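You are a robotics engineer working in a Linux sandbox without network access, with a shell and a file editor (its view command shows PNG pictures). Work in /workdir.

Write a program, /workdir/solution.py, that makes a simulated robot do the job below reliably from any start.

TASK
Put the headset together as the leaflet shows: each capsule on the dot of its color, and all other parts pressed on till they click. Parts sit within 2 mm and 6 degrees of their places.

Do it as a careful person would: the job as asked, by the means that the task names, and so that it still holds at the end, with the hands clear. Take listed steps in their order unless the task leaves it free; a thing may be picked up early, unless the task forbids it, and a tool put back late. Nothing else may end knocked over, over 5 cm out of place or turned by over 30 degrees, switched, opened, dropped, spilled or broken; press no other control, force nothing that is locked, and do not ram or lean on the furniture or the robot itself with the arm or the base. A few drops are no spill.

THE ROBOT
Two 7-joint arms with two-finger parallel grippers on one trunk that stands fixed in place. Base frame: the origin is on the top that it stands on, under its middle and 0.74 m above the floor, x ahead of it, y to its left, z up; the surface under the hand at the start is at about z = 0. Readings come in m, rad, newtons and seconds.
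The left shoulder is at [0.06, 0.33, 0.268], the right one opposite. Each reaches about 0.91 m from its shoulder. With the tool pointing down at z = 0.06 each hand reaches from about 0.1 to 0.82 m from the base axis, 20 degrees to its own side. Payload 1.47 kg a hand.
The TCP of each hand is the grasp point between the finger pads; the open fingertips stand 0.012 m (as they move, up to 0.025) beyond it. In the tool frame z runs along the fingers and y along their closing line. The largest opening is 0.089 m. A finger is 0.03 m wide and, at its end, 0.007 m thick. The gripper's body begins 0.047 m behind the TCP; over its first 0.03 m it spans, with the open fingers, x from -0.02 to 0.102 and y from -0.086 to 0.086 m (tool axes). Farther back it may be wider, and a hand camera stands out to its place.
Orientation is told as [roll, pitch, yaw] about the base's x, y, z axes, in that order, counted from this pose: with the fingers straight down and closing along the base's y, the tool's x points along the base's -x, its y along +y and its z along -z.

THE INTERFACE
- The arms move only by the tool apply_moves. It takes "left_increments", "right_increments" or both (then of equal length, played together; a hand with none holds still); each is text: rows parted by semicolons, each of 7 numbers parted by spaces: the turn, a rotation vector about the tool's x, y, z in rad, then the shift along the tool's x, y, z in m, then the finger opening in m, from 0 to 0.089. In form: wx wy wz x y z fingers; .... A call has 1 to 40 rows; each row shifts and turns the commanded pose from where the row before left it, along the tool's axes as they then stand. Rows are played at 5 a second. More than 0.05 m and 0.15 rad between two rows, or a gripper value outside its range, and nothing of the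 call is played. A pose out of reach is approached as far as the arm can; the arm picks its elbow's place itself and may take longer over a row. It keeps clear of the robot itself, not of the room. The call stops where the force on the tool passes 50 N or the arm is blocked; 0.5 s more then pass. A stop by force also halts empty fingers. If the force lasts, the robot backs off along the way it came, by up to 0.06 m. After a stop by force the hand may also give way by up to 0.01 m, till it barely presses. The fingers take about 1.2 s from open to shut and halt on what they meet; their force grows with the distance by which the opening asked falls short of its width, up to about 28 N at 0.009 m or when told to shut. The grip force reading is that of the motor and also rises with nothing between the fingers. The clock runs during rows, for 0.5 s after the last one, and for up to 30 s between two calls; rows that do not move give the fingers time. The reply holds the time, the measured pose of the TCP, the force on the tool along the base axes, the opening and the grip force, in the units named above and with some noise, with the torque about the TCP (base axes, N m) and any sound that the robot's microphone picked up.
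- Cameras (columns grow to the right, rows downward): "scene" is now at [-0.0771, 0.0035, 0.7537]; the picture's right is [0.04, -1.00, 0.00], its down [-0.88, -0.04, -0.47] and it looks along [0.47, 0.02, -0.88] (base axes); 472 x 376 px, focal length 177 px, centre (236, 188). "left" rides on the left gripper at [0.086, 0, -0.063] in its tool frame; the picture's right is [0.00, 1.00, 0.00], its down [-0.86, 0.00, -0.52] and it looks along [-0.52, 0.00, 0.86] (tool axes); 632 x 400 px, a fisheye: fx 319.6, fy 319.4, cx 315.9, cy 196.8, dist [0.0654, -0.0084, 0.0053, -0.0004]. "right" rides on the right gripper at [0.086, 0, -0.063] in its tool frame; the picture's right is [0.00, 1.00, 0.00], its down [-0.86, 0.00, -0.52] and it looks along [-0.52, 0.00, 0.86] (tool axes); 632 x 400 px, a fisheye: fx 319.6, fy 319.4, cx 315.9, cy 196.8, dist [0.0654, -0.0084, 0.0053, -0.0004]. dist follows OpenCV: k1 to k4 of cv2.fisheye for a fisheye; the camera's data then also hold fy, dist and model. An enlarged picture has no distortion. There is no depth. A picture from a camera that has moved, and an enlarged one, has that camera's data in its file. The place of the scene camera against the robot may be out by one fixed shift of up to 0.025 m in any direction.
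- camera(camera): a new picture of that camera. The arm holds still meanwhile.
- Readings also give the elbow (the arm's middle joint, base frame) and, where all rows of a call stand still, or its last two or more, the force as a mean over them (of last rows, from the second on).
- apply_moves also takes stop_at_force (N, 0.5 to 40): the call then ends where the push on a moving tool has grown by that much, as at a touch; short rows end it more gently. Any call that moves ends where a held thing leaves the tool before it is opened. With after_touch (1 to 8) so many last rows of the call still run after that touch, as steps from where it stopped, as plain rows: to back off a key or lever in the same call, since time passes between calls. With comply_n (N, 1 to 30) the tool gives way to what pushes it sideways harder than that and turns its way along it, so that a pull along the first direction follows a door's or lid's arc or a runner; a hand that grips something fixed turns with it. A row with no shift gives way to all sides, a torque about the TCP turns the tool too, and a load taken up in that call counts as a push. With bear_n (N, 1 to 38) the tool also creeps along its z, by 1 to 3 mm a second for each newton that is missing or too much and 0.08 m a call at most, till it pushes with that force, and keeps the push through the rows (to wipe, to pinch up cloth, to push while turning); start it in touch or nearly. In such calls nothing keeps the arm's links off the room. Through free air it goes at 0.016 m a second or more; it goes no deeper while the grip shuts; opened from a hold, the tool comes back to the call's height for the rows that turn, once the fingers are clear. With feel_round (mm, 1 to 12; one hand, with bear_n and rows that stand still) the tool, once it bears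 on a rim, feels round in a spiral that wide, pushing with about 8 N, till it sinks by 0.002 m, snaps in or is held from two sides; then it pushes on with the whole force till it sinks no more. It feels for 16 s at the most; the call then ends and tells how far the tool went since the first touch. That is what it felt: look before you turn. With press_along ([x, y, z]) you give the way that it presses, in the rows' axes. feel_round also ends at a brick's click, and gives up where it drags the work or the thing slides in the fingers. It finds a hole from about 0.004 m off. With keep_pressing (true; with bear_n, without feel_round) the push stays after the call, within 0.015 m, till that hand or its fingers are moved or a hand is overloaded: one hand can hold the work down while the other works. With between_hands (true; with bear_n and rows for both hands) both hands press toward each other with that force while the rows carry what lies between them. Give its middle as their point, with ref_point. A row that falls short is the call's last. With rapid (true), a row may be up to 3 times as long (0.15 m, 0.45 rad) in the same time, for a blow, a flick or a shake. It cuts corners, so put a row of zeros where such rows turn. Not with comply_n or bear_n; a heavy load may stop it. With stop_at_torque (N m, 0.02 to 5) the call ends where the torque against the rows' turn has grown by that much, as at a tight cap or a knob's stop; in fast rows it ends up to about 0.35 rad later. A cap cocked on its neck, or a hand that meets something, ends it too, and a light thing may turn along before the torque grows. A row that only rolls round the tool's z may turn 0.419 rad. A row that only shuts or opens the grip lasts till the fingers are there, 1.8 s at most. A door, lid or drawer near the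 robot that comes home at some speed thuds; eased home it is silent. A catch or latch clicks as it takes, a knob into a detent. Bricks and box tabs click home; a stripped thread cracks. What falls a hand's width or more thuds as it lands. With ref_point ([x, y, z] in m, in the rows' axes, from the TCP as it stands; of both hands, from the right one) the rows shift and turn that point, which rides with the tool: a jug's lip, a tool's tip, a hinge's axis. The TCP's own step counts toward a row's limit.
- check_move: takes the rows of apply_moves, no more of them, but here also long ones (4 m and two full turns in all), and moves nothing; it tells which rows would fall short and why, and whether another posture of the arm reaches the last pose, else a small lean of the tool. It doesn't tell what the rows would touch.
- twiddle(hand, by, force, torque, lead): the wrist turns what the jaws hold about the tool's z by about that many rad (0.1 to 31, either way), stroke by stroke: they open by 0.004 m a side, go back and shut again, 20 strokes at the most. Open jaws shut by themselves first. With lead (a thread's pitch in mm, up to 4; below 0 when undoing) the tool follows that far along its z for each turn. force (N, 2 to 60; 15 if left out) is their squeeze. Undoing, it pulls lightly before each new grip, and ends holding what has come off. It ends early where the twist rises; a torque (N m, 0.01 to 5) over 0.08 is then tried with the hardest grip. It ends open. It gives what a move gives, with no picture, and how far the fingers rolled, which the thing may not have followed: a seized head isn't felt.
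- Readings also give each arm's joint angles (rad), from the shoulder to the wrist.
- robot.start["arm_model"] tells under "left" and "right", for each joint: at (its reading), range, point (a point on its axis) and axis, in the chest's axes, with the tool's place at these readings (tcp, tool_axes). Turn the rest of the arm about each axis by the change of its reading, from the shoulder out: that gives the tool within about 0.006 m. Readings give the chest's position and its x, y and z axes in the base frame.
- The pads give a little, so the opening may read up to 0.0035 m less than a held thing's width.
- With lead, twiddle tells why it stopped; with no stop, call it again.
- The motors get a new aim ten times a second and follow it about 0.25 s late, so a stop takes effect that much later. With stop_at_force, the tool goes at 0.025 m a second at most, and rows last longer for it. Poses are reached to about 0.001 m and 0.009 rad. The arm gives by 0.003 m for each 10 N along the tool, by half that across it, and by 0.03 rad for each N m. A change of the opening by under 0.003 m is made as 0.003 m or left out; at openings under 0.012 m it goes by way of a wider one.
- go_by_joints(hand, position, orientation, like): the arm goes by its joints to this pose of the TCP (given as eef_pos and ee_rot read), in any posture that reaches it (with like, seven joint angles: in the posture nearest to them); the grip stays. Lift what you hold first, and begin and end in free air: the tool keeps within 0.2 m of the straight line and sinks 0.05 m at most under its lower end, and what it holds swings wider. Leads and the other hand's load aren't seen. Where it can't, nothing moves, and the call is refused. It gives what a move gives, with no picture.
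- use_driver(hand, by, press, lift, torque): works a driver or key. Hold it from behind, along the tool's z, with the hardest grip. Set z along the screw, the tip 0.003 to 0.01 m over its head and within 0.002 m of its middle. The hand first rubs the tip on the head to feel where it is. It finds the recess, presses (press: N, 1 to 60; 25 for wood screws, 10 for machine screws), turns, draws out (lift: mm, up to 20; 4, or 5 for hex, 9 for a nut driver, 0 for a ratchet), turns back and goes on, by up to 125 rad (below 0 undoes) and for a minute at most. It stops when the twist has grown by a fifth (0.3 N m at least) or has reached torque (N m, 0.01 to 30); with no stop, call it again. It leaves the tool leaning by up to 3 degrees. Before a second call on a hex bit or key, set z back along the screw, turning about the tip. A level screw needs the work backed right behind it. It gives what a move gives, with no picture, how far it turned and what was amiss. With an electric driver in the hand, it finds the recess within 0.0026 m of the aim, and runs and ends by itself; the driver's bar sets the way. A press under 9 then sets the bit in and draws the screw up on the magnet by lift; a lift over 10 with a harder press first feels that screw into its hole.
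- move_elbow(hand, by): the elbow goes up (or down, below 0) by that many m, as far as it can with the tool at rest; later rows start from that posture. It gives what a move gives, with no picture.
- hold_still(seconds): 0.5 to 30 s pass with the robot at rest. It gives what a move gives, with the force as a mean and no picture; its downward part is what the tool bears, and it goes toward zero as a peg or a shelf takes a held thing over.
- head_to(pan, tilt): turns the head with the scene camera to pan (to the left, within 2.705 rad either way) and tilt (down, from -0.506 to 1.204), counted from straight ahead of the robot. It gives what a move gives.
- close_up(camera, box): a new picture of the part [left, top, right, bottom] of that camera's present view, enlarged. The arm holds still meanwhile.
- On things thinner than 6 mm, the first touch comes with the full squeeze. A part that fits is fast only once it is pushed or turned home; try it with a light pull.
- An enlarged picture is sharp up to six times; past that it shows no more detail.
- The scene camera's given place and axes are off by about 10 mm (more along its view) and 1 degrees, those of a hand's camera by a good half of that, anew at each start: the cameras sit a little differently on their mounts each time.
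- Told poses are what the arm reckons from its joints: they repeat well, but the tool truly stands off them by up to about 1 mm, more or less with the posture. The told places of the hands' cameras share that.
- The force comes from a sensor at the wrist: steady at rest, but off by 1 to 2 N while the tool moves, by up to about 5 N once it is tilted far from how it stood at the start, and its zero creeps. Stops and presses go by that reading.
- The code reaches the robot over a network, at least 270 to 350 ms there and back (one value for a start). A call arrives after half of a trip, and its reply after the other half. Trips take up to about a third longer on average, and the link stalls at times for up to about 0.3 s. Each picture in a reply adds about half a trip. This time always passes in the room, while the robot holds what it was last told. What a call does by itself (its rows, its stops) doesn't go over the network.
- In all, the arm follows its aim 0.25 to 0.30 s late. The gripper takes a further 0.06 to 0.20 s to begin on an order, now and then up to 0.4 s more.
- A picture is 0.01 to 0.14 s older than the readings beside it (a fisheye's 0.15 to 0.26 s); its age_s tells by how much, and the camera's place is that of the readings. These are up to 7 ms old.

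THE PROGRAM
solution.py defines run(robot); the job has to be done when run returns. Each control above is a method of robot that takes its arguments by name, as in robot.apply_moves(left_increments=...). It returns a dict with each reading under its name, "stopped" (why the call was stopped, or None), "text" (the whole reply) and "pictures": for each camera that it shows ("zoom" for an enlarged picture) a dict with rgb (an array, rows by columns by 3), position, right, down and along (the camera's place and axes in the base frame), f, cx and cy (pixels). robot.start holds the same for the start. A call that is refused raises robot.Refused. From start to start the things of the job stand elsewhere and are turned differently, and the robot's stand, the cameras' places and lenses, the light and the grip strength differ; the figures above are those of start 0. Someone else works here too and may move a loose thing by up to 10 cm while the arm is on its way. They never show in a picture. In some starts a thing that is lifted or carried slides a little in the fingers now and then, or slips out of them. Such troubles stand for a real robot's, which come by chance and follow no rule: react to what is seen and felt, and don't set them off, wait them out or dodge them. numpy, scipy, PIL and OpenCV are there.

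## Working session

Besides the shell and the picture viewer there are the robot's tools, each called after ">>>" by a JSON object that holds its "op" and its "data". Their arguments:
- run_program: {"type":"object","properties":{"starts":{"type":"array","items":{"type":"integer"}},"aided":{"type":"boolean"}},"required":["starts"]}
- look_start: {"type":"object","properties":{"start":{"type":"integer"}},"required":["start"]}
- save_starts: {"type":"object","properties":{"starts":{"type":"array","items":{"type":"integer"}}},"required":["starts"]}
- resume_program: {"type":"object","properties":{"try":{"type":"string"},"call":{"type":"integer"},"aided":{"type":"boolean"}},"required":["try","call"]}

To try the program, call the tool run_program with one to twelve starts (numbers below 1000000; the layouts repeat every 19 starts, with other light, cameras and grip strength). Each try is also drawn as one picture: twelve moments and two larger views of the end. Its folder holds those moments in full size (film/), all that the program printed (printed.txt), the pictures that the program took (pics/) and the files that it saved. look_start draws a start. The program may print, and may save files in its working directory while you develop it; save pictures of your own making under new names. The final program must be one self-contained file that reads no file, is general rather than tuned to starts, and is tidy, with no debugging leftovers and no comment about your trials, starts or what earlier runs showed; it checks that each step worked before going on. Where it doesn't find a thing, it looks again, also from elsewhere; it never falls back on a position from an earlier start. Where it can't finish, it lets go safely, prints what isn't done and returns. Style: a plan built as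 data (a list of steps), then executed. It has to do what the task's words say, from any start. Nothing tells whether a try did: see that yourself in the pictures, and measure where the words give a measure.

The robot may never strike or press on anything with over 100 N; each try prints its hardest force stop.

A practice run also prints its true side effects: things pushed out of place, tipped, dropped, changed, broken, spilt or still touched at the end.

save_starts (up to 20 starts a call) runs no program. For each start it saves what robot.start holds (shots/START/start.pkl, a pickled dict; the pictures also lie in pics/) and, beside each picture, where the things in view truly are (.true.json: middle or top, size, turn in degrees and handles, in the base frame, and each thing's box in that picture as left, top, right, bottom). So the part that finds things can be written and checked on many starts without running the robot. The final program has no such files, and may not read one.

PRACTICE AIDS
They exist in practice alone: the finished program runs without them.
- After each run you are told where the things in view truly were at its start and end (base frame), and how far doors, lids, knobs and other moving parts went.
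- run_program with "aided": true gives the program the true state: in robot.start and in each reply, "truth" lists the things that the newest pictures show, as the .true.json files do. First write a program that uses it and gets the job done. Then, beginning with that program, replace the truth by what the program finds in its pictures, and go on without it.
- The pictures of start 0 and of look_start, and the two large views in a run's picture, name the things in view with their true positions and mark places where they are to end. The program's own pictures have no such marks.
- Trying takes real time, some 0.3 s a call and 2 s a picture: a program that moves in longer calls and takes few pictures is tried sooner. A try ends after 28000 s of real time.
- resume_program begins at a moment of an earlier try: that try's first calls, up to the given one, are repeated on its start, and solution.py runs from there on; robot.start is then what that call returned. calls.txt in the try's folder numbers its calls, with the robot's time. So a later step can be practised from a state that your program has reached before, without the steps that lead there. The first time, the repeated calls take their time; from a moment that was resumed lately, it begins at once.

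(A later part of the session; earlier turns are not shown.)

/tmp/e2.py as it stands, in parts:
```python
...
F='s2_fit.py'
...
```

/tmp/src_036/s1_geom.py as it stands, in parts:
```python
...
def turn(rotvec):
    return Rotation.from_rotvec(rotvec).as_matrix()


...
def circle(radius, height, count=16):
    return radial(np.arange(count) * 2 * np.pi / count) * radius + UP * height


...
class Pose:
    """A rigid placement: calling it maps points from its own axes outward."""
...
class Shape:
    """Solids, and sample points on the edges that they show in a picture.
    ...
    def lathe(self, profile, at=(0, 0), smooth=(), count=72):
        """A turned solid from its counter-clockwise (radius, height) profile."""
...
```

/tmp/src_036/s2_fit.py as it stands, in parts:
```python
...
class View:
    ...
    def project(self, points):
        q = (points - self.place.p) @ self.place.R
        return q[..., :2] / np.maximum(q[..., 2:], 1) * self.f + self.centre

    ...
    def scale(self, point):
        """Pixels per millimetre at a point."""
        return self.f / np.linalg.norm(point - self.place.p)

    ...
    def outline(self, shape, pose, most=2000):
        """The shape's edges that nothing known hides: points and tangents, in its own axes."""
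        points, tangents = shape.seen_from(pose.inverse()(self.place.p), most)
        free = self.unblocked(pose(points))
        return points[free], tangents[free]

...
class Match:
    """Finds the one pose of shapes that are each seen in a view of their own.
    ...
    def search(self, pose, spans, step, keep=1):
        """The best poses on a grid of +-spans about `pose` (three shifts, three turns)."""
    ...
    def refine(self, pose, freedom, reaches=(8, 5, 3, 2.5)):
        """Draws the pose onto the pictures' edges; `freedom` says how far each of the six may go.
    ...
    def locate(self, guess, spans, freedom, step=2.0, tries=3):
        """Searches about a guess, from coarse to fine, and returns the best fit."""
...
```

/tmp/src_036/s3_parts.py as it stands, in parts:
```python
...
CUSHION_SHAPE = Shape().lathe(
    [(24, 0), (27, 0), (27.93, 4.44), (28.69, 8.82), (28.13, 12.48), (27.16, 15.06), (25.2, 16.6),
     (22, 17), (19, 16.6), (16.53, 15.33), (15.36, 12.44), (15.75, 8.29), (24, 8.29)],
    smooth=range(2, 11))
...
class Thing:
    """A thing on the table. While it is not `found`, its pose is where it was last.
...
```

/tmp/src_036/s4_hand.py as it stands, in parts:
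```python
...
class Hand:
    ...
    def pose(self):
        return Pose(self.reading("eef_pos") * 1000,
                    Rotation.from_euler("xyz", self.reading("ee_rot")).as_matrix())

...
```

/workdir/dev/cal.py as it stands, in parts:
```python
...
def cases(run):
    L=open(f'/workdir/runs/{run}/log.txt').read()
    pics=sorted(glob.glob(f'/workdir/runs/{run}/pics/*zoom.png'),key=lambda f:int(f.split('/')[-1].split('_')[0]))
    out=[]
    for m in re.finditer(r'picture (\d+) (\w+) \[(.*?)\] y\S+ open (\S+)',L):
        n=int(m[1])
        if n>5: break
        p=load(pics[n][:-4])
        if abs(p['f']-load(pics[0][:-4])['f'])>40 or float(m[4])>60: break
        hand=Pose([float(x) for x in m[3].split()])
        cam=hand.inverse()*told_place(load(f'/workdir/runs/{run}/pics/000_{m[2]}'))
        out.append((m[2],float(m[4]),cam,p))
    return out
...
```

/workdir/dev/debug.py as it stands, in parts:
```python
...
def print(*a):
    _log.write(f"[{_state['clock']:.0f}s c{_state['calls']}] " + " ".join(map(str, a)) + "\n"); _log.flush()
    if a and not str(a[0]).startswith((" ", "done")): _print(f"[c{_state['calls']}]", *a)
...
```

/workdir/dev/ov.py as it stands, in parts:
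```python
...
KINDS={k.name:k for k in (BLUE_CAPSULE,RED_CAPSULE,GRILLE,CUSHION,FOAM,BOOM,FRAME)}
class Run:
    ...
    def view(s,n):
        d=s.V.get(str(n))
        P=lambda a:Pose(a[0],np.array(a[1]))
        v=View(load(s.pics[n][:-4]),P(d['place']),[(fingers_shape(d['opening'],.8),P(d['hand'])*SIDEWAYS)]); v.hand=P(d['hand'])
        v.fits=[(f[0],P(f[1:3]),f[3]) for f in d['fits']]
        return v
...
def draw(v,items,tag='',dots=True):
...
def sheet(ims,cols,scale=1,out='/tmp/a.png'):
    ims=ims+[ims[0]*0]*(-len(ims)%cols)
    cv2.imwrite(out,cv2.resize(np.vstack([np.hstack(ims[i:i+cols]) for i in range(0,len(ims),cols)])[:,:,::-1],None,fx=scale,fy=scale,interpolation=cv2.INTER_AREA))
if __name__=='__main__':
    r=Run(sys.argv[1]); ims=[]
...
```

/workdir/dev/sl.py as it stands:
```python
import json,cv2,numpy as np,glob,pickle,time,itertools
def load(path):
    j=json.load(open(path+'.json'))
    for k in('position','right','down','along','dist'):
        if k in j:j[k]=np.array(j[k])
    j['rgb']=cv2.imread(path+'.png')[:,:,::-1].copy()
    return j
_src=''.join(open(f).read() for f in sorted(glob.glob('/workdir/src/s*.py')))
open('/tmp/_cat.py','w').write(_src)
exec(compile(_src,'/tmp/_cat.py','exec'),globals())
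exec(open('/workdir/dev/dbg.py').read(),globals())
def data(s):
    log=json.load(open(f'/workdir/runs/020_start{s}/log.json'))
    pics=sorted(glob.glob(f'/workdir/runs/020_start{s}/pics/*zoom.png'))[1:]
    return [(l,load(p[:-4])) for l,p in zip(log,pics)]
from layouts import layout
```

```bash
cd /workdir; for s in 57 59 47 71; do echo == $s; grep -B9 -A1 -E "setback.*(cushion has|grip on the cushion|cushion does not show)" runs/036_start$s/log.txt | grep -v "cannot follow" | cut -c1-130; done
```

```text
== 57
[403s c238]    sink 24 N -> True at 17.7 [334.3 -42.7  51. ] clicks 1 F[0.3 0.2 2.7]
[405s c239] done: grille onto the red dot
[405s c239]  pick cushion [335.1 201.3  -0. ] y0.00
[416s c246]   approach left cost 0.0 [335.1 201.3  26.6] y2.62 twist -0.1 reach 304
[418s c248]    picture 35 left [335.7 202.7  71.8] y2.62 open 71.2
[418s c248]     fit cushion r12/250 q0.52/174 [334.8 201.4  -0. ] y-0.00 moved 0.4
[423s c250]    sink 5 N -> False at -0.8 [334.7 201.   25.8] clicks 1 F[ 0.5  0.2 -0.4]
[426s c253]    picture 36 left [334.5 201.1  25.7] y2.62 open 54.8
[426s c253]     fit cushion r4/250 q0.33/161 [334.5 201.1  -0. ] y-0.00 moved 0.4
[428s c254] setback at cushion onto the blue dot: the grip on the cushion is not right
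[430s c255]  pick cushion [334.8 201.4  -0. ] y-0.00
--
[500s c296]   approach right cost 1.6 [ 163.3 -241.3   26.9] y-2.62 t0.52 twist -0.2 reach 269
[501s c298]    picture 42 right [ 163.  -241.4   71.9] y-2.62 t0.52 open 71.2
[501s c298]     fit cushion r12/250 q0.58/183 [ 160.  -242.4   -0. ] y0.00 moved 0.8
[506s c300]    sink 5 N -> False at 0.4 [ 164.8 -240.    27.3] clicks 2 F[-0.3  0.3  0.3]
[509s c303]    picture 43 right [ 165.  -239.9   27.6] y-2.62 t0.53 open 54.8
[509s c303]     fit cushion r4/250 q0.50/118 [ 159.9 -243.4   -0. ] y-0.00 moved 1.0
[512s c304]  put down cushion near [ 240.  -163.2    0. ] y0.00
[516s c307]   approach right cost 1.6 [ 244.  -158.5   27.6] y-2.36 t0.53 twist 0.0 reach 387
[521s c308]     ! 19 (right hand): the held thing left the tool | heard None
[521s c308] setback at cushion onto the red dot: the cushion has left the fingers
[530s c314]    picture 44 right [ 266.2 -156.3  300.4] y-2.44 t0.20 open 88.8
== 59
[392s c240]     fit frame r1/34.7 q0.75/268 [278.9 126.7  -0. ] y-1.63 moved 0.0
[397s c242]    sink 5 N -> False at 0.1 [275.5  76.7  59.2] clicks 0 F[-0.2 -0.3  0.1]
[402s c245]    lined up [-0.4 -1.1  0.5]
[403s c246]    sink 4 N -> True at 9.8 [275.6  75.7  55.7] clicks 0 F[-0.7 -0.6  2.2]
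[403s c247]    picture 30 right [275.6  75.7  55.7] y-1.89 open 54.7
[403s c247]    height 28.6 (by hand 29.6)
[409s c251]   approach right cost 0.4 [276.5  77.1  45.1] y-1.88 twist 0.2 reach 463
[409s c252]    picture 31 right [267.4  48.6  90. ] y-1.88 open 54.5
[409s c252]     load q0.08/162 shift [ 0.6 -0.2  0. ] tilt 0.00
[409s c252] setback at cushion onto the red dot: the cushion has slid in the fingers
[409s c252]  put down cushion near [266.9  48.3  63.9] y0.99
== 47
[502s c313] done: grille onto the red dot
[502s c313]  pick cushion [ 12.2 119.3  -0. ] y0.00
[513s c318]   approach left cost 3.2 [ 12.2 119.3  26.6] y-1.31 twist -2.7 reach 216
[515s c320]    picture 38 left [ 11.8 118.9  71.6] y-1.31 open 71.6
[515s c320]     fit cushion r12/250 q0.57/172 [ 12.7 121.2  -0. ] y-0.00 moved 1.9
[520s c322]    sink 5 N -> False at -0.4 [ 13.5 121.8  26.2] clicks 1 F[ 0.4 -0.3  0.1]
[523s c325]    picture 39 left [ 13.3 121.7  27.3] y-1.31 open 55.6
[523s c325]     fit cushion r4/250 q0.40/164 [ 13.1 121.5  -0. ] y-0.00 moved 0.6
[525s c326]     ! 5 (left hand): the held thing left the tool | heard None
[525s c326] setback at cushion onto the blue dot: the cushion has left the fingers
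[537s c333]    picture 40 left [194.7  96.7 300.3] y2.10 t0.20 open 88.8
== 71
[378s c221]    sink 24 N -> True at 18.3 [355.3 143.4  51.6] clicks 2 F[-0.7 -0.7  2.4]
[380s c222] done: grille onto the red dot
[380s c222]  pick cushion [318.1 330.5  -0. ] y-0.00
[401s c234]   approach left cost 0.0 [318.1 330.5  26.6] y3.14 twist -0.0 reach 258
[402s c236]    picture 30 left [319.5 330.4  71.5] y-3.14 open 71.6
[402s c236]     fit cushion r12/250 q0.56/172 [320.2 330.7  -0. ] y0.00 moved 2.2
[408s c238]    sink 5 N -> False at 0.2 [320.2 330.9  26.8] clicks 0 F[0.9 0.1 0. ]
[411s c241]    picture 31 left [320.2 330.9  27.2] y-3.14 open 53.6
[411s c241]     fit cushion r4/250 q0.35/157 [320.1 331.8  -0. ] y0.00 moved 1.1
[413s c242] setback at cushion onto the blue dot: the grip on the cushion is not right
[415s c243]  pick cushion [320.2 330.7  -0. ] y0.00
--
[514s c302]     ! 7 (left hand): the force on the tool changed by as much as was asked | heard None
[514s c302]    sink 4 N -> True at -0.3 [356.9 139.5  46.3] clicks 1 F[0.5 0.  0.2]
[514s c303]    picture 40 left [356.9 139.5  46.3] y3.13 open 56.9
[514s c303]    height 19.0 (by hand 19.5)
[518s c305]  press cushion onto the red dot
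[522s c309]   approach left cost 0.1 [356.5 140.2  64.3] y3.13 twist 0.6 reach 352
[524s c311]    picture 41 left [326.8 140.7 110.3] y3.13 open 36.0
[524s c311]     fit frame r12/250 q0.48/84 [410.4 137.2   0. ] y3.09 moved 4.0
[524s c311]     fit cushion r4/32 q0.60/170 [356.4 139.5  20. ] y3.09 moved 4.1
[524s c311] setback at cushion onto the red dot: the cushion does not show clearly on the red dot
[524s c311]  press cushion onto the red dot
```

```bash
cd /workdir; cat > /tmp/q1.py <<'EOF'
import sys; sys.path.insert(0,'/workdir/dev')
from ov import *
ims=[]
for run,n in (('036_start57',36),('036_start71',31),('036_start71',30),('036_start59',31),('036_start75',34),('036_start39',58)):
    r=Run(run); v=r.view(n); k,p,q=v.fits[-1]
    ims.append(draw(v,[(CUSHION_SHAPE,p)],f'{run[-2:]}:{n} {q:.2f}'))
sheet(ims,3,.8)
EOF
python3 /tmp/q1.py
```

```text
(no output)
```

View /tmp/a.png

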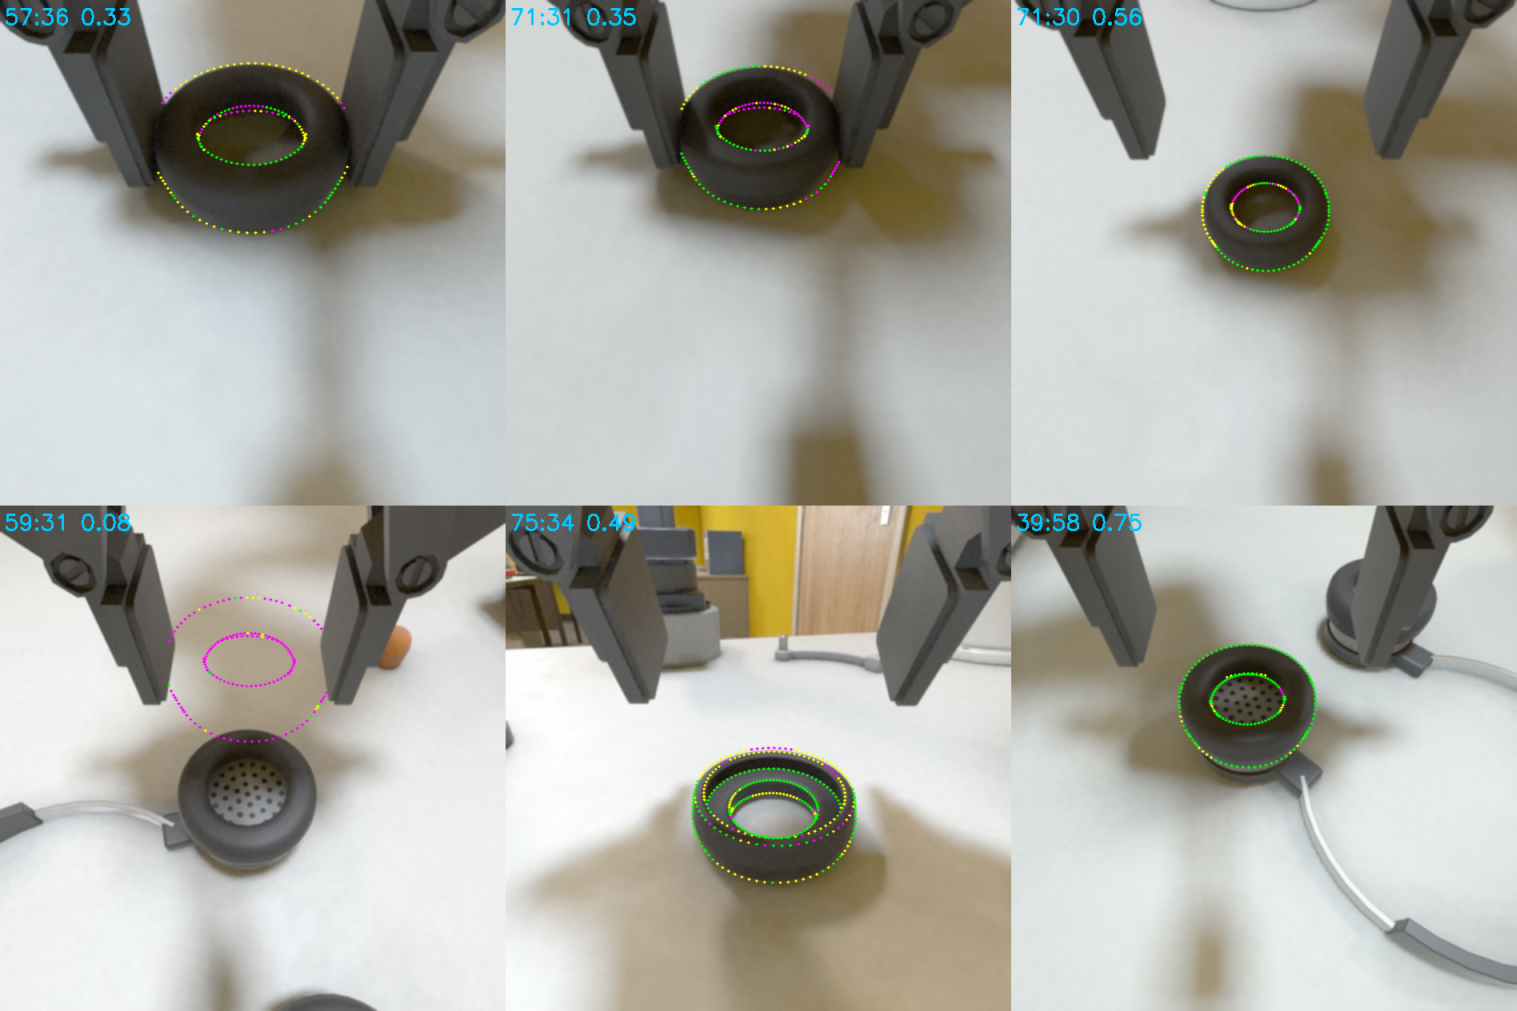

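```bash
cd /workdir; python3 dev/ov.py 036_start39 3 0.8 51r 52r 54r 60r 61r 62r; awk '/c46[0-9]\]/{f=1} f' runs/036_start39/log.txt | grep -v -E "cannot follow|guess|kept|missing|sink" | head -60 | cut -c1-130
```

```text
[868s c460]    picture 61 right [462.  187.2  67.7] y-2.62 t1.00 open 70.7
[868s c460]     free fit cushion r12 q0.58/438 [465.  190.2  17.4] y0.26 t3.07 low -1.1 moved 2.8
[879s c465]    picture 62 right [461.7 188.6  26.2] y-2.71 t1.00 open 54.7
[879s c465]     free fit cushion r4 q0.41/385 [465.5 191.2  15. ] y-2.57 t3.05 low -4.0 moved 2.3
[882s c466]  put down cushion near [465.  190.2  17.4] y0.26 t3.07
[891s c470]   approach right cost 2.2 [454.4 192.7  34. ] y-0.16 t0.52 twist 2.1 reach 604
[919s c485]    picture 63 left [426.3 196.4 300.6] y2.79 t0.55 open 88.4
[919s c485]     found cushion q0.86/136 [475.8 182.5  24.1] y2.95 t1.61
[919s c485]  pick cushion [475.8 182.5  24.1] y2.95 t1.61
[942s c495]   approach right cost 2.9 [460.8 185.4  35.5] y-0.19 t0.52 twist 2.0 reach 604
[943s c497]    picture 64 right [460.1 185.5  79.9] y-0.18 t0.52 open 71.6
[943s c497]     free fit cushion r12 q0.86/174 [475.7 183.   28. ] y2.81 t1.61 low -1.0 moved 4.0
[953s c502]    picture 65 right [461.  185.8  39.9] y-0.19 t0.52 open 55.3
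[953s c502]     free fit cushion r4 q0.88/140 [476.5 182.9  27.4] y2.63 t1.53 low -0.9 moved 0.9
[956s c503]  put down cushion near [475.7 183.   28. ] y2.81 t1.61
[966s c506]   approach right cost 1.7 [465.5 177.3  25.6] y-2.62 t1.00 twist -0.4 reach 446
[988s c517]    picture 66 left [449.7 330.4 300.8] y2.35 t0.54 open 88.7
[988s c517]     found cushion q0.68/389 [473.5 184.   15.9] y-1.77 t3.07
[988s c517]  pick cushion [473.5 184.   15.9] y-1.77 t3.07
[1001s c520]   approach left cost 15.6 [471.8 181.6  24.7] y-2.39 t0.52 twist 1.1 reach 513
[1002s c522]    picture 67 left [471.3 181.6  70. ] y-2.39 t0.52 open 71.6
[1002s c522]     free fit cushion r12 q0.33/346 [474.2 183.   16.3] y-3.01 t3.13 low -1.0 moved 0.6
[1002s c522] setback at cushion onto the red dot: the cushion is not where it was
[1012s c527]    picture 68 left [426.  196.7 299.2] y-1.89 t0.54 open 88.7
[1012s c527]     found cushion q0.86/432 [472.9 184.7  21. ] y-1.72 t2.99
[1012s c527]  pick cushion [472.9 184.7  21. ] y-1.72 t2.99
[1025s c530]   approach left cost 15.5 [472.8 184.6  27. ] y2.36 t0.26 twist -0.4 reach 501
[1026s c532]    picture 69 left [472.4 184.5  72.1] y2.36 t0.26 open 71.6
[1026s c532]     free fit cushion r12 q0.26/353 [471.4 184.7  17.3] y-1.20 t2.98 low -3.2 moved 3.8
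[1026s c532] setback at cushion onto the red dot: the cushion is not where it was
[1034s c537]    picture 70 left [426.5 196.6 299.1] y2.00 t0.20 open 88.7
[1034s c537]     found cushion q0.76/154 [473.6 182.8  -0. ] y-0.87
[1034s c537]  pick cushion [473.6 182.8  -0. ] y-0.87
[1056s c547]   approach left cost 1.6 [473.6 182.8  26.6] y-2.70 twist 0.8 reach 439
[1058s c549]    picture 71 left [474.3 181.8  71.1] y-2.71 open 71.6
[1058s c549]     fit cushion r12/250 q0.62/172 [474.4 183.2  -0. ] y-0.87 moved 0.9
[1065s c552]     ! 1 (left hand): the held thing left the tool | heard None
[1067s c555]    picture 72 left [474.9 182.8  27. ] y-2.70 open 55.3
[1067s c555]     fit cushion r4/250 q0.53/164 [475.4 183.2  -0. ] y-0.87 moved 1.0
[1070s c556]  place cushion onto the red dot
[1075s c560]   approach left cost 2.1 [384.4 189.4  46. ] y-2.92 twist 0.6 reach 354
[1075s c561]    picture 73 left [355.4 182.5  91.4] y-2.92 open 54.7
[1075s c561]     load q0.12/162 shift [ 1.  -0.2  0. ] tilt 0.01
[1075s c561] setback at cushion onto the red dot: the cushion has slid in the fingers
[1075s c561]  put down cushion near [355.8 182.9  64.4] y-1.09
[1081s c564]   approach left cost 7.4 [475.3 222.6  27. ] y-2.92 twist 0.5 reach 430
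[1085s c565]     ! 15 (left hand): the force on the tool changed by as much as was asked | heard None
[1088s c567]  pick cushion [475.8 222.9   0. ] y-1.09
[1090s c569]   approach left cost 0.9 [475.8 222.9  26.6] y-2.93 twist 0.5 reach 429
[1092s c571]    picture 74 left [475.2 222.4  71.7] y-2.92 open 71.6
[1092s c571]     fit cushion r12/250 q0.10/174 [487.  238.6  -0. ] y-1.09 moved 19.3
[1092s c571] setback at cushion onto the red dot: the cushion is not where it was
[1092s c571] not done: cushion onto the red dot; boom onto the peg; foam onto the pin; withdraw
[1097s c573] end: 1097 s, 75 pictures, real 1492 s, cpu 194
```

View /tmp/a.png

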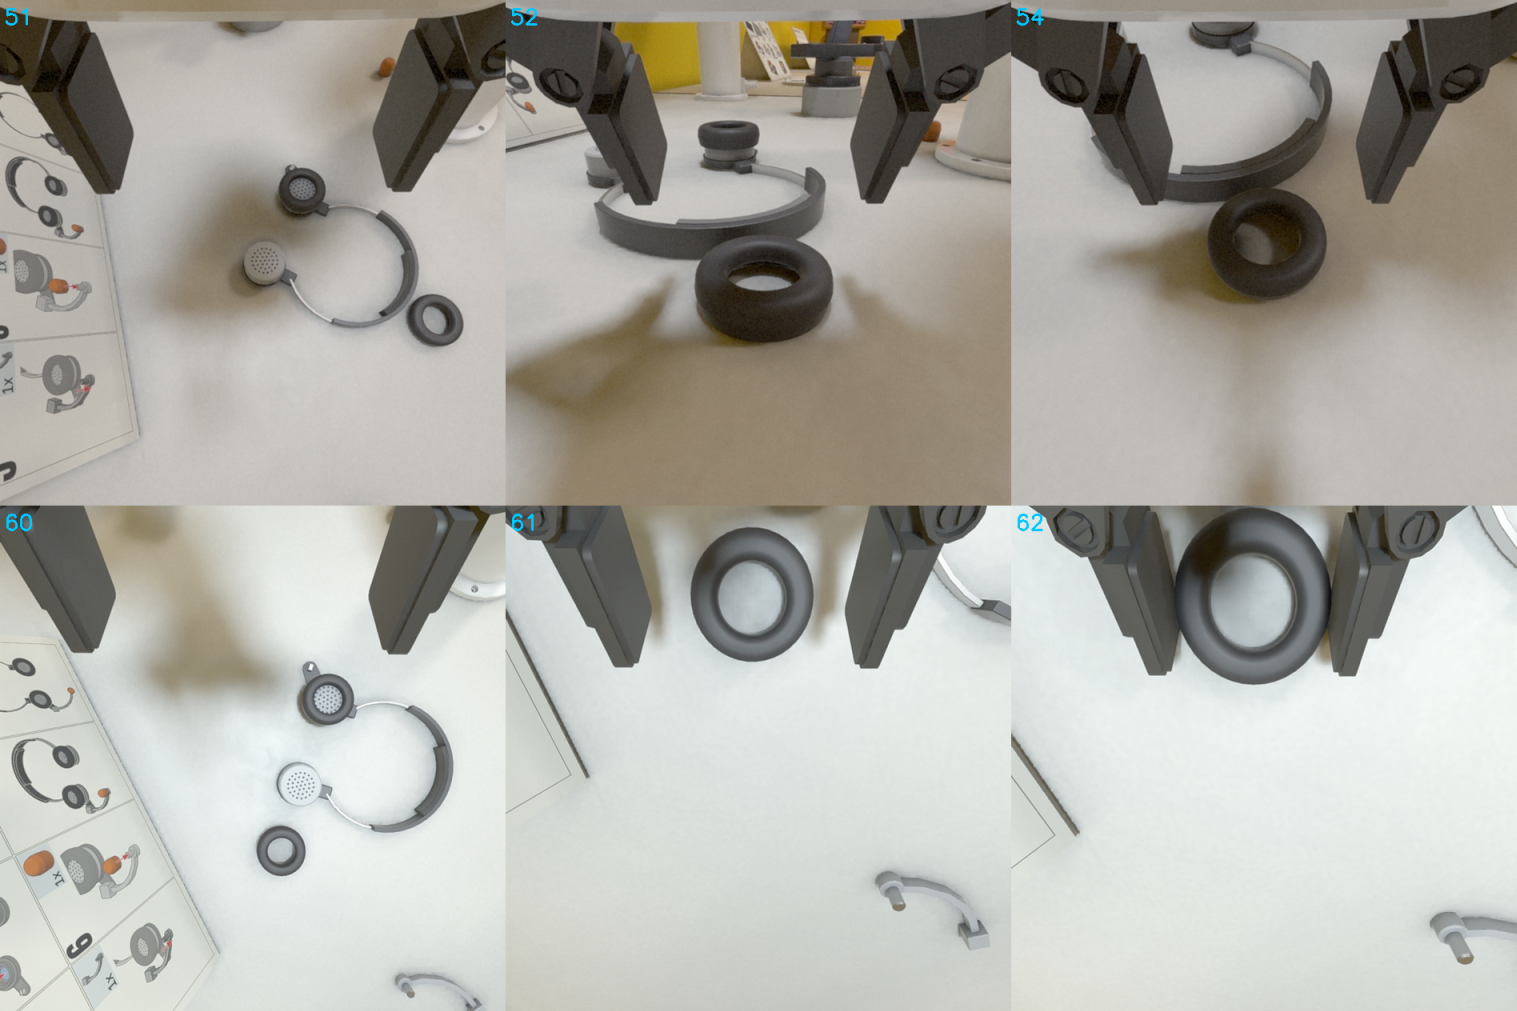

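```bash
cd /workdir; cat > dev/fall.py <<'EOF'
import sys,re; sys.path.insert(0,'/workdir/dev')
from ov import *
def events(run):
    """(picture, kind name, tag, q, pose) for fallen things: far finds and close fits"""
    r=Run(run); L=open(r.dir+'/log.txt').read().split('\n'); out=[]; fallen=set()
    for i,l in enumerate(L):
        m=re.search(r'picture (\d+)',l)
        if m: n=int(m[1])
        m=re.search(r'found (.*?) q(\S+)/',l)
        if m and 'guess' in L[i+1]: out.append((n,m[1],'far')); fallen.add(m[1])
        m=re.search(r'fit (.*?) r12',l)
        if m and m[1] in fallen: out.append((n,m[1],'near')); fallen.discard(m[1])
    res=[]
    for n,k,tag in out:
        f=[f for f in r.V[str(n)]['fits'] if f[0]==k][-1]
        res.append((r,n,k,tag,f[3],Pose(f[1],np.array(f[2]))))
    return res
def crop(v,k,p,tag,size=150,dots=False,half=48):
    mid=p(Thing(KINDS[k],p).middle.p); c=v.project(mid); s=size/(2*half*(1.6 if k=='boom' else 1)*v.scale(mid))
    M=np.array([[-s,0,size/2+s*c[0]],[0,-s,size/2+s*c[1]]])
    im=cv2.warpAffine(np.clip(255*(v.image/255.)**0.6,0,255).astype('u1'),M,(size,size),flags=cv2.INTER_CUBIC)
    if dots:
        pts,_=v.outline(KINDS[k].shape,p,150 if size<200 else 2000)
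        for x,y in v.project(p(pts))@M[:,:2].T+M[:,2]: cv2.circle(im,(int(x),int(y)),0 if size<300 else 1,(0,255,0),-1)
    for j,t in enumerate(tag.split('\n')): cv2.putText(im,t,(2,12+j*(size-16)),0,.42,(255,0,0),1,cv2.LINE_AA)
    return im
if __name__=='__main__':
    ims=[]
    for run in sys.argv[2:]:
        for r,n,k,tag,q,p in events(run):
            if tag=='near' and re.search(sys.argv[1],k): ims.append(crop(r.view(n),k,p,f'{run[-2:]}:{n} {k[:3]}\nq{q:.2f} t{p.tilt:.1f} z{p.p[2]:.0f}',size=160))
    print(len(ims)); sheet(ims,10)
EOF
python3 dev/fall.py . 035_start38 035_start40 035_start52 035_start53 035_start54
```

```text
61
```

View /tmp/a.png

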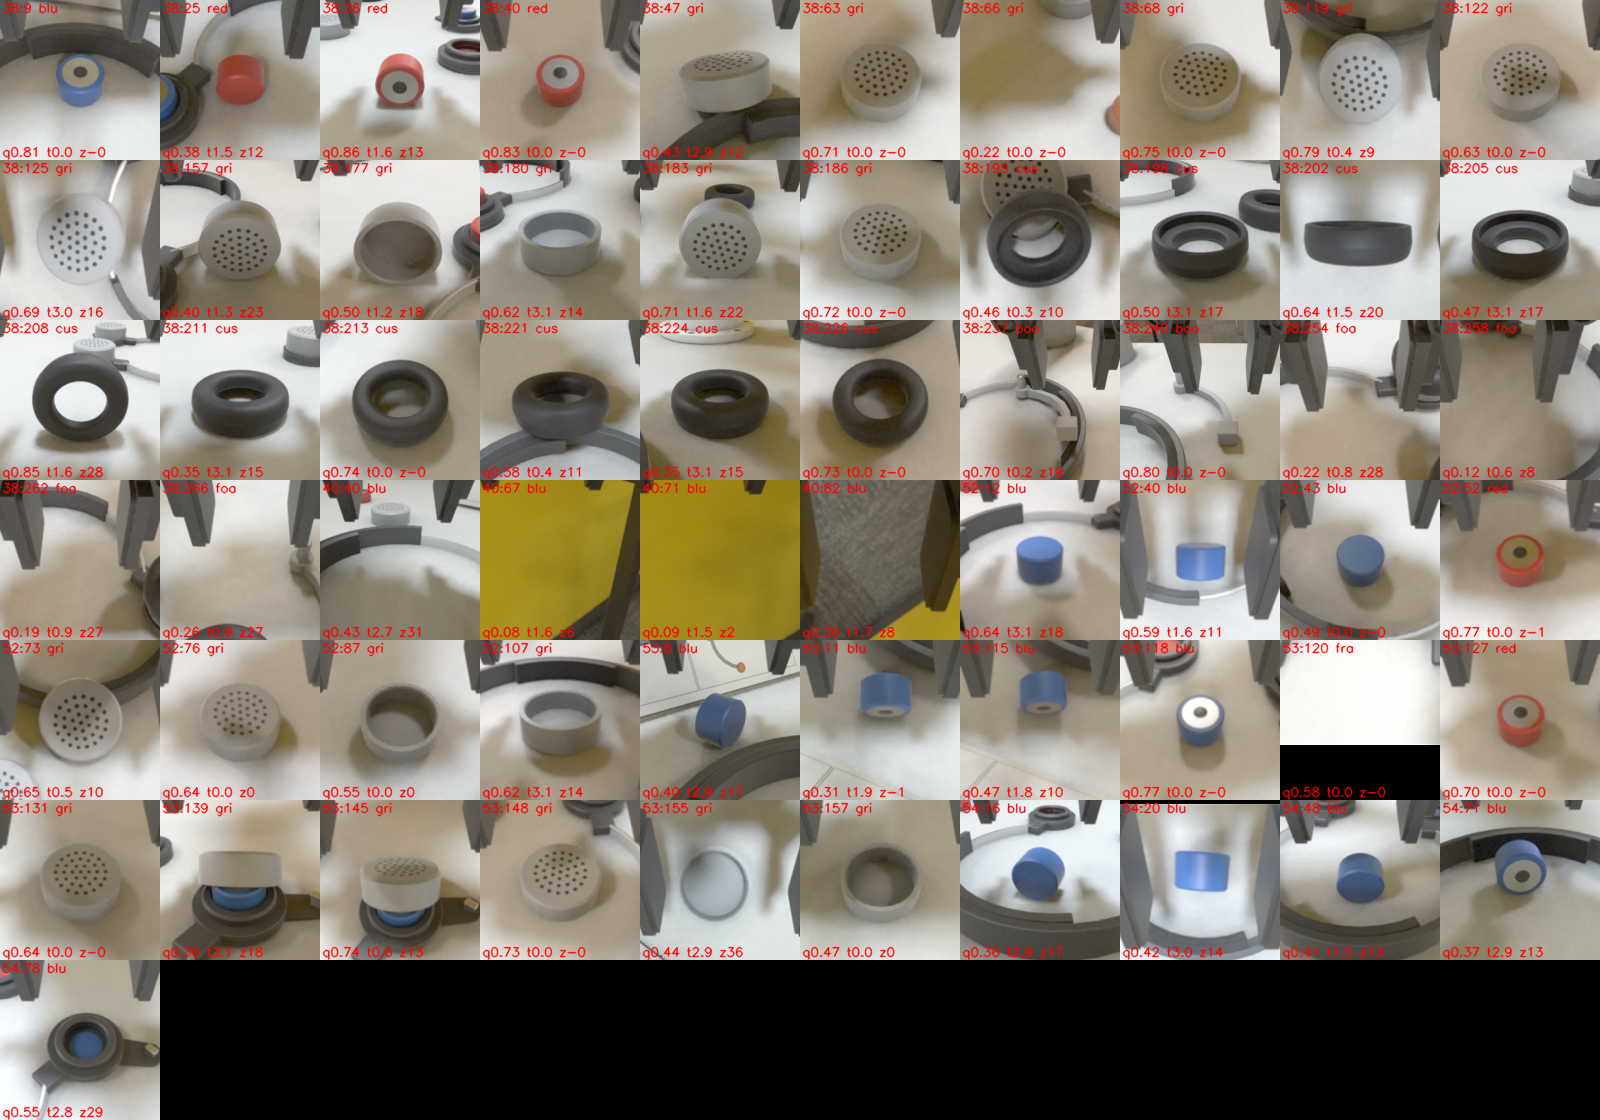

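```bash
cd /workdir; for s in 38 52 53 54 40; do echo == $s; grep -E "CHAOS|setback|    found.*|picture" runs/035_start$s/log.txt | awk '/picture/{n=$4; next} /CHAOS/{f=1} f{ $1=""; $2=""; print "p" n, $0}' | sed -e 's/setback at [a-z ]*: //' | cut -c1-75 | head -44 | paste - - ; done 2>/dev/null | cut -c1-160 | head -100
```

```text
== 38
p7   CHAOS drop blue capsule [462. 15.8 49.7] y-0.00	p7   the blue capsule has left the fingers
p8   found blue capsule q0.79/307 [454. 15.5 0. ] y-2.16	p14   CHAOS drop red capsule [352.1 -20.5 50.4] y-0.53
p14   the red capsule has left the fingers	p24   found red capsule q0.55/277 [375.7 38.1 11.8] y-2.48 t1.56
p25   the red capsule is not where it was	p33   found red capsule q0.72/160 [365.6 24.9 11.7] y0.71 t1.56
p35   the fingers had no room by the red capsule	p38   found red capsule q0.80/307 [363.5 23.4 -0. ] y0.45
p39   found foam q0.95/90 [ 372.5 -193.6 -0. ] y-0.00	p45   CHAOS drop grille [115.2 121.1 54. ] y0.52
p45   the grille has left the fingers	p46   found grille q0.55/121 [108.2 120.7 14. ] y2.32 t3.02
p47   the grille is not where it was	p55   found grille q0.72/133 [ 477.1 -249.2 0. ] y1.71
p58   not found: grille	p62   found grille q0.54/197 [ 486.9 -257. 16.7] y-2.55 t0.26
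p65   found grille q0.60/196 [ 399.5 -248.3 -0. ] y1.70	p66   the grille is not where it was
p67   found grille q0.76/144 [ 328.8 -287.2 -0. ] y3.00	p72   the grille is not where it was
p88   not found: grille	p103   not found: grille
p118   found grille q0.67/198 [115.7 123.4 8.4] y2.59 t0.42	p118   no hand gets there
p121   found grille q0.75/193 [ 71.8 124.2 0. ] y-1.28	p123   CHAOS drop grille [293.8 110.5 54.6] y0.03
p123   the grille has left the fingers	p124   found grille q0.60/123 [290. 114.6 15. ] y-2.64 t3.03
p142   not found: grille	p156   found grille q0.78/144 [302.8 104. 22.9] y-0.69 t1.57
p157   the grille is not where it was	p173   not found: grille
p176   found grille q0.60/162 [308.7 85.9 27.3] y2.45 t1.61	p179   found grille q0.54/122 [354.9 84.9 22.1] y-0.96 t3.07
p182   found grille q0.66/167 [361.5 82.5 21.7] y-1.28 t1.57	p185   found grille q0.67/189 [362. 83.2 -0. ] y-3.02
p193   CHAOS drop cushion [304.7 118.5 64. ] y0.26	p193   the cushion has left the fingers
p194   found cushion q0.73/170 [322.5 53.3 15.3] y-2.99 t0.45	p196   the cushion has left the fingers
p197   found cushion q0.71/375 [373.8 130.4 13.8] y-2.94 t3.12	p198   the left hand has met something
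== 52
p10   CHAOS drop blue capsule [373. -9.9 51.2] y0.00	p10   the blue capsule has left the fingers
p11   found blue capsule q0.94/118 [394.9 38.6 20.2] y-0.41 t3.06	p14   found frame q0.63/1623 [356.6 125.6 0. ] y-3.14
p16   found frame q0.67/1665 [356.8 125.9 0. ] y-3.13	p27   found boom q0.66/343 [361.8 552.8 0. ] y-0.62
p29   not found: blue capsule	p32   found blue capsule q0.77/272 [414.1 33.7 22.9] y2.98 t1.64
p35   found cushion q0.58/174 [323.2 330.9 -0. ] y-0.00	p39   found frame q0.71/1247 [355.5 128.7 -0. ] y-3.14
p42   found blue capsule q0.54/308 [382.4 30. -0. ] y-0.40	p48   CHAOS drop red capsule [298.5 113.1 50.2] y-0.00
p48   the red capsule has left the fingers	p49   found red capsule q0.75/302 [280.8 96.3 0.7] y-0.44 t0.13
p51   the fingers had no room by the red capsule	p52   the left hand has met something
p58   CHAOS drop grille [203.5 152. 54.3] y0.79	p58   the grille has left the fingers
p72   found grille q0.66/197 [211.3 148.2 10.5] y2.52 t0.58	p75   found grille q0.71/196 [133.6 150.1 0. ] y-1.69
p81   CHAOS drop grille [343.2 7.8 53.7] y-2.22	p81   the grille has left the fingers
p86   found grille q0.64/192 [316.1 -44.8 0. ] y-2.14	p89   the right hand did not get through
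p94   the grille does not go onto the red dot	p95   the grille is not where it was
p106   found grille q0.63/108 [285.9 96.8 17.7] y0.08 t3.11	p124   not found: grille
p135   found grille q0.57/162 [-83.7 342.6 20.6] y0.00 t1.61	p135   the left hand did not get through
p135   no hand gets there	p135   no hand gets there
p135   no hand gets there	p135   no hand gets there
== 53
p6   CHAOS drop blue capsule [499.8 14.1 50.3] y1.05	p6   the blue capsule has left the fingers
p7   found blue capsule q0.59/128 [515.9 24.9 18.9] y-2.69 t3.11	p8   the blue capsule is not where it was
p10   found blue capsule q0.72/162 [509.8 20.5 15. ] y0.46 t1.56	p11   the blue capsule is not where it was
p25   not found: blue capsule	p41   not found: blue capsule
p44   found boom q0.71/445 [186.9 373.1 0. ] y-0.08	p57   not found: blue capsule
p72   not found: frame, blue capsule	p73   found frame q0.70/1597 [324.1 43.1 -0. ] y-1.71
p74   found grille q0.58/192 [407.7 187.7 0. ] y-0.00	p80   found boom q0.64/323 [186.6 372.2 0. ] y-0.07
p88   not found: blue capsule	p104   not found: blue capsule
p108   found boom q0.68/440 [186.2 373.5 -0. ] y-0.08	p111   found foam q0.67/98 [192.5 -21.5 0. ] y-0.00
p114   found blue capsule q0.73/160 [509.2 22.2 16.8] y0.43 t1.58	p117   found blue capsule q0.70/308 [379.5 31.6 -0. ] y-0.86
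p123   CHAOS drop red capsule [371.7 84.4 50. ] y0.26	p123   the red capsule has left the fingers
p124   found red capsule q0.70/306 [369.6 121.5 -0. ] y-0.44	p126   the fingers had no room by the red capsule
p132   CHAOS drop grille [359.2 53.6 53.9] y-0.27	p132   the grille has left the fingers
p138   found grille q0.58/112 [367.5 54.6 20.5] y-2.34 t2.80	p139   the grille is not where it was
p144   found grille q0.53/197 [370.5 45.8 11.7] y2.54 t0.48	p147   found grille q0.60/197 [327.2 -37.3 -0. ] y-2.08
p153   CHAOS drop grille [386.1 30.4 53.5] y1.05	p153   the grille has left the fingers
p154   found grille q0.62/125 [485.5 69.4 21. ] y-0.57 t2.98	p155   the grille is not where it was
p156   found grille q0.56/185 [490.4 61. -0. ] y-0.39	p161   the grille does not go onto the red dot
p166   the grille does not go onto the red dot	p169   the left hand did not get through
p173   the right hand did not get through	p178   the grille does not go onto the red dot
p183   the grille does not go onto the red dot	p188   the grille does not go onto the red dot
p189   the grille is not where it was	
== 54
p10   CHAOS drop blue capsule [406.2 -61.3 50.4] y0.27	p10   the blue capsule has left the fingers
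p13   found blue capsule q0.71/128 [291.8 -99.8 21.9] y-2.98 t2.87	p15   the fingers had no room by the blue capsule
p16   the blue capsule is not where it was	p18   found foam q0.91/72 [ 448.6 -259.2 -0. ] y0.00
p19   found blue capsule q0.53/128 [ 290.1 -114.1 16.5] y-3.10 t3.00	p20   the blue capsule is not where it was
p35   not found: blue capsule	p44   found frame q0.70/1586 [345.8 -4.6 0. ] y2.60
p47   found blue capsule q0.74/150 [ 291. -100. 9.2] y-1.90 t1.62	p48   the blue capsule is not where it was
p60   found frame q0.73/1612 [346. -2.7 0. ] y2.60	p64   not found: blue capsule, boom
p65   found boom q0.66/445 [331.2 323.3 0. ] y-1.00	p70   found blue capsule q0.54/128 [ 285.5 -111.1 26.4] y0.76 t3.08
p71   the blue capsule is not where it was	p75   found blue capsule q0.63/128 [389.7 -26.1 20.4] y-2.19 t3.07
p77   found frame q0.71/1613 [347.8 -5.3 0. ] y2.60	p78   the blue capsule needs another grip
p79   the blue capsule needs another grip	
== 40
p11   CHAOS drop blue capsule [275.6 183.7 49.9] y-0.26	p11   the blue capsule has left the fingers
p25   not found: blue capsule	p34   found blue capsule q0.72/128 [278.8 175.3 17.3] y1.45 t2.92
p37   found frame q0.68/1643 [277.6 128.6 -0. ] y-1.63	p37   found boom q0.73/352 [277.9 359.7 -0. ] y-1.68
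p39   the fingers had no room by the blue capsule	p40   the blue capsule is not where it was
p42   found red capsule q0.75/308 [389.4 368.2 -0. ] y-0.00	p43   found frame q0.61/1550 [317.6 88.8 -0. ] y0.46
p53   found cushion q0.71/170 [ 297.1 -295.4 -0. ] y-0.00	p56   not found: blue capsule
p60   found grille q0.62/196 [363.3 271.9 0. ] y0.00	p66   found blue capsule q0.62/129 [-373.7 639.2 17.4] y-2.22 t1.55
p67   the blue capsule is not where it was	p70   found blue capsule q0.72/146 [-362.4 699. 16.1] y-2.09 t1.59
p71   the blue capsule is not where it was	p81   found blue capsule q0.64/128 [-372.4 639.1 18.3] y-2.24 t1.59
p82   the blue capsule is not where it was	p97   not found: blue capsule
```

```bash
cd /workdir; cat > /tmp/q2.py <<'EOF'
import sys; sys.path.insert(0,'/workdir/dev')
from fall import *
from scipy.optimize import minimize
def G(p): ri,ch,d,ro,co=p; return Shape().lathe([(0,d),(ri,d),(ri,ch),(ri+ch,0),(ro-co,0),(ro,co),(23.5,15.1),(22,16.6),(0,16.6)])
def C(p): ri,ro,d,rh,r1,z1=p; return Shape().lathe([(ri,0),(ro,0),(r1,z1),(28.69, 8.82), (28.13, 12.48), (27.16, 15.06), (25.2, 16.6),(22, 17), (19, 16.6), (16.53, 15.33), (15.36, 12.44), (rh, d), (ri, d)],smooth=range(2, 11))
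ims=[]
for kind,shape,L in (('grille',G([20.3,.01,14,23.5,.01]),[('035_start38',180),('035_start52',87),('035_start52',107),('035_start53',157)]),('cushion',CUSHION_SHAPE,[('035_start38',199),('035_start38',205),('036_start75',34),('036_start75',35)])):
  for run,n in L:
    v=Run(run).view(n); k,p,q=[f for f in v.fits if f[0]==kind][-1]
    mid=p([0,0,8.4]); g=Pose([*mid[:2],16.8],turn([np.pi,0,0]))
    f=Match((v,shape)).locate(g,[6,6,0,0,0,0],[3,3,.5,.01,.01,0],tries=1)
    print(run,n,f.quality,f.count,f.pose.p)
    KINDS[kind]=KINDS[kind]._replace(shape=shape)
    ims.append(crop(v,kind,f.pose,f'{n}',400,True,36))
sheet(ims,4)
EOF
python3 /tmp/q2.py
```

```text
035_start38 180 0.6111595318867076 334 [361.83  80.19  16.44]
035_start52 87 0.6030778189102127 380 [314.31 -43.05  16.22]
035_start52 107 0.60734965189733 335 [284.2   95.61  16.87]
035_start53 157 0.6142253558323484 382 [491.96  65.13  16.85]
035_start38 199 0.47785435133627574 322 [374.78 131.48  17.33]
035_start38 205 0.47000676559551535 326 [390.3  113.44  17.5 ]
036_start75 34 0.4773058357996131 357 [275.27  27.96  17.23]
036_start75 35 0.4803980361435484 347 [275.28  27.57  17.3 ]
```

View /tmp/a.png

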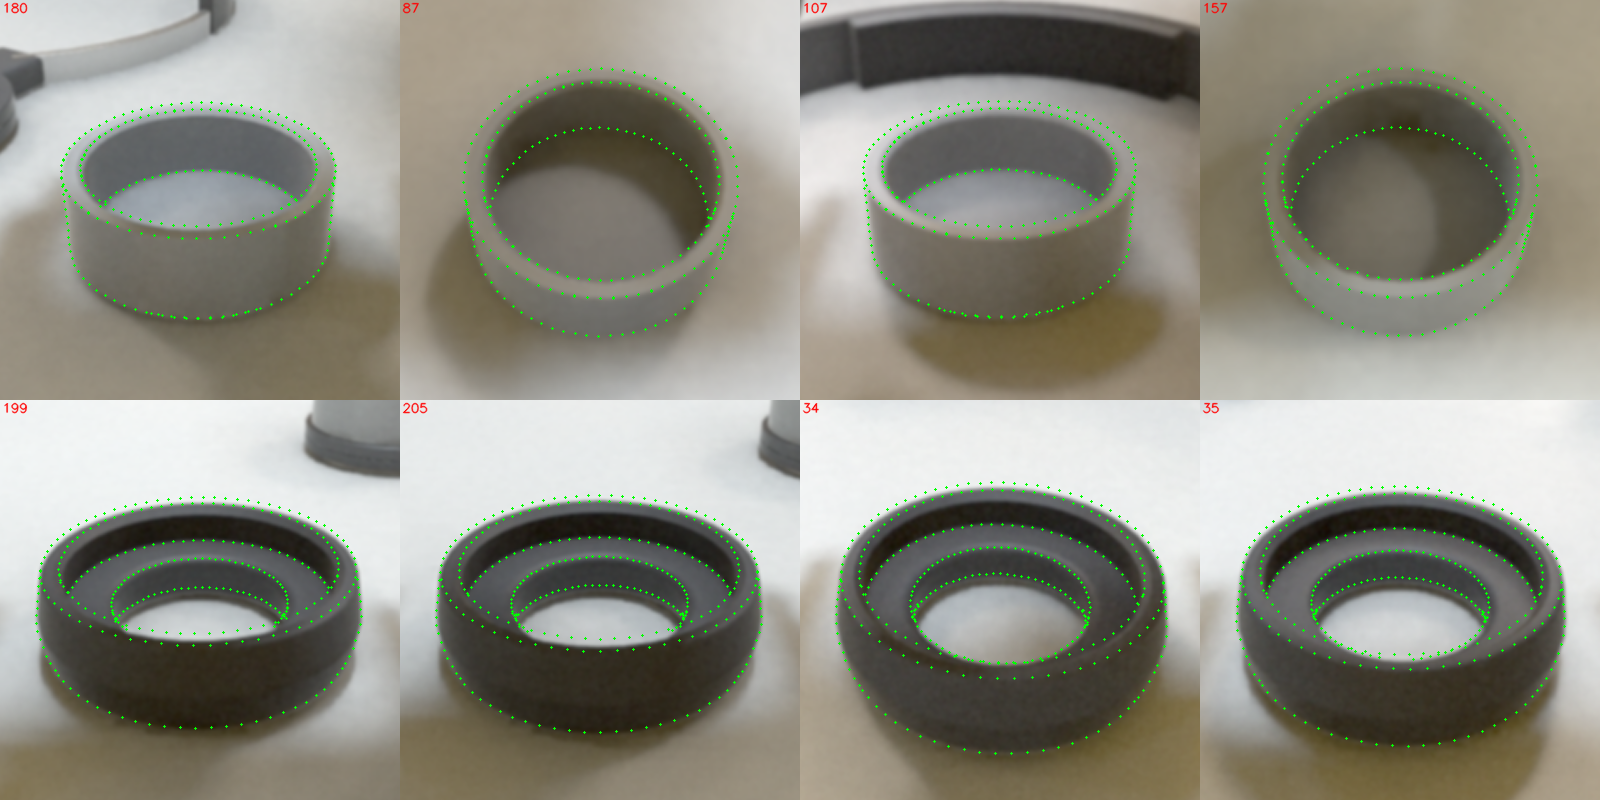

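```bash
cd /workdir; cat > /tmp/q3.py <<'EOF'
import sys; sys.path.insert(0,'/workdir/dev')
from fall import *
from scipy.optimize import minimize
np.set_printoptions(precision=2,suppress=True)
def G(p): ri,ch,d,co=p; return Shape().lathe([(0,d),(ri,d),(ri,ch),(ri+ch,0),(23.5-co,0),(23.5,co),(23.5,15.1),(22,16.6),(0,16.6)])
def C(p):
    ri,ci,ro,r1,z1,d,rh,r2,z2,r3,z3,r4,z4=p
    return Shape().lathe([(ri,ci),(ri+ci,0),(ro,0),(r1,z1),(r4,z4),(28.69, 8.82), (28.13, 12.48), (27.16, 15.06), (25.2, 16.6),(22, 17), (19, 16.6), (r3,z3), (r2,z2), (rh, d), (ri, d)],smooth=[1,2,3,4,5,6,7,8,9,10,11,12])
D={'grille':(G,[20.1,.6,14,.7],[('035_start38',180,1),('035_start52',87,1),('035_start52',107,1),('035_start53',157,1),('035_start38',63,0),('035_start53',131,0),('035_start52',76,0)]),
'cushion':(C,[23.8,.8,26,27.2,1.2,8.29,15.75,15.36,12.44,16.53,15.33,27.93,4.44],[('035_start38',199,1),('035_start38',205,1),('036_start75',34,1),('036_start75',35,1),('036_start71',30,0),('036_start39',54,0),('036_start39',42,0),('036_start57',35,0),('036_start47',38,0),('036_start57',42,0),('036_start39',58,2)])}
kind=sys.argv[1]; F,p0,L=D[kind]; p0=np.array(p0); data=[]
for run,n,flip in L:
    v=Run(run).view(n); k,p,q=[f for f in v.fits if f[0]==kind][-1]
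    mid=p([0,0,8.4]); g=Pose([*mid[:2],16.8],turn([np.pi,0,0])) if flip==1 else p
    data.append([v,Match((v,F(p0))).locate(g,[6,6,0,0,0,0],[3,3,.3,.0,.0,0],tries=1).pose])
def qs(p):
    s=F(p); return np.array([Match((v,s)).refine(g,[3,3,.3,0,0,0],(4,2.5)).quality for v,g in data])
print(qs(p0))
p=p0.copy(); best=qs(p).mean()
for step in(.6,.4,.25,.15):
    for i in range(len(p)):
        for d in(step,-step):
            while True:
                t=p.copy(); t[i]+=d
                if t[i]<.05: break
                s=qs(t).mean()-.002*((t-p0)**2).sum()
                if s>best+1e-4: p,best=t,s
                else: break
    print(step,p,qs(p))
EOF
(python3 /tmp/q3.py grille > /tmp/o1 &  python3 /tmp/q3.py cushion > /tmp/o2; wait); cat /tmp/o1 /tmp/o2
```

```text
[0.57 0.6  0.51 0.54 0.69 0.64 0.63]
0.6 [20.1  1.2 14.   0.1] [0.76 0.67 0.66 0.72 0.72 0.65 0.65]
0.4 [20.1  0.8 13.6  0.1] [0.77 0.73 0.72 0.73 0.72 0.66 0.65]
0.25 [20.1   1.05 13.6   0.1 ] [0.79 0.71 0.71 0.74 0.72 0.66 0.65]
0.15 [20.1  0.9 13.6  0.1] [0.79 0.73 0.73 0.75 0.72 0.66 0.65]
[0.49 0.49 0.52 0.43 0.54 0.6  0.65 0.55 0.58 0.58 0.73]
0.6 [25.    0.2  26.   27.8   1.2   8.29 15.75 15.36 11.84 16.53 15.33 27.93
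  4.44] [0.65 0.62 0.6  0.59 0.6  0.62 0.65 0.57 0.55 0.6  0.79]
0.4 [25.    0.2  26.   27.8   1.2   8.29 16.15 15.76 12.64 16.53 15.33 27.93
  4.44] [0.68 0.65 0.66 0.64 0.6  0.59 0.67 0.63 0.55 0.56 0.81]
0.25 [25.    0.2  26.   27.55  0.95  8.29 16.15 16.01 13.39 16.53 15.33 27.93
  4.19] [0.7  0.67 0.68 0.66 0.63 0.62 0.68 0.64 0.6  0.57 0.82]
0.15 [25.15  0.2  26.   27.55  0.95  8.29 16.15 16.01 13.39 16.53 15.33 27.93
  4.19] [0.71 0.68 0.68 0.66 0.63 0.62 0.68 0.64 0.6  0.56 0.82]
```

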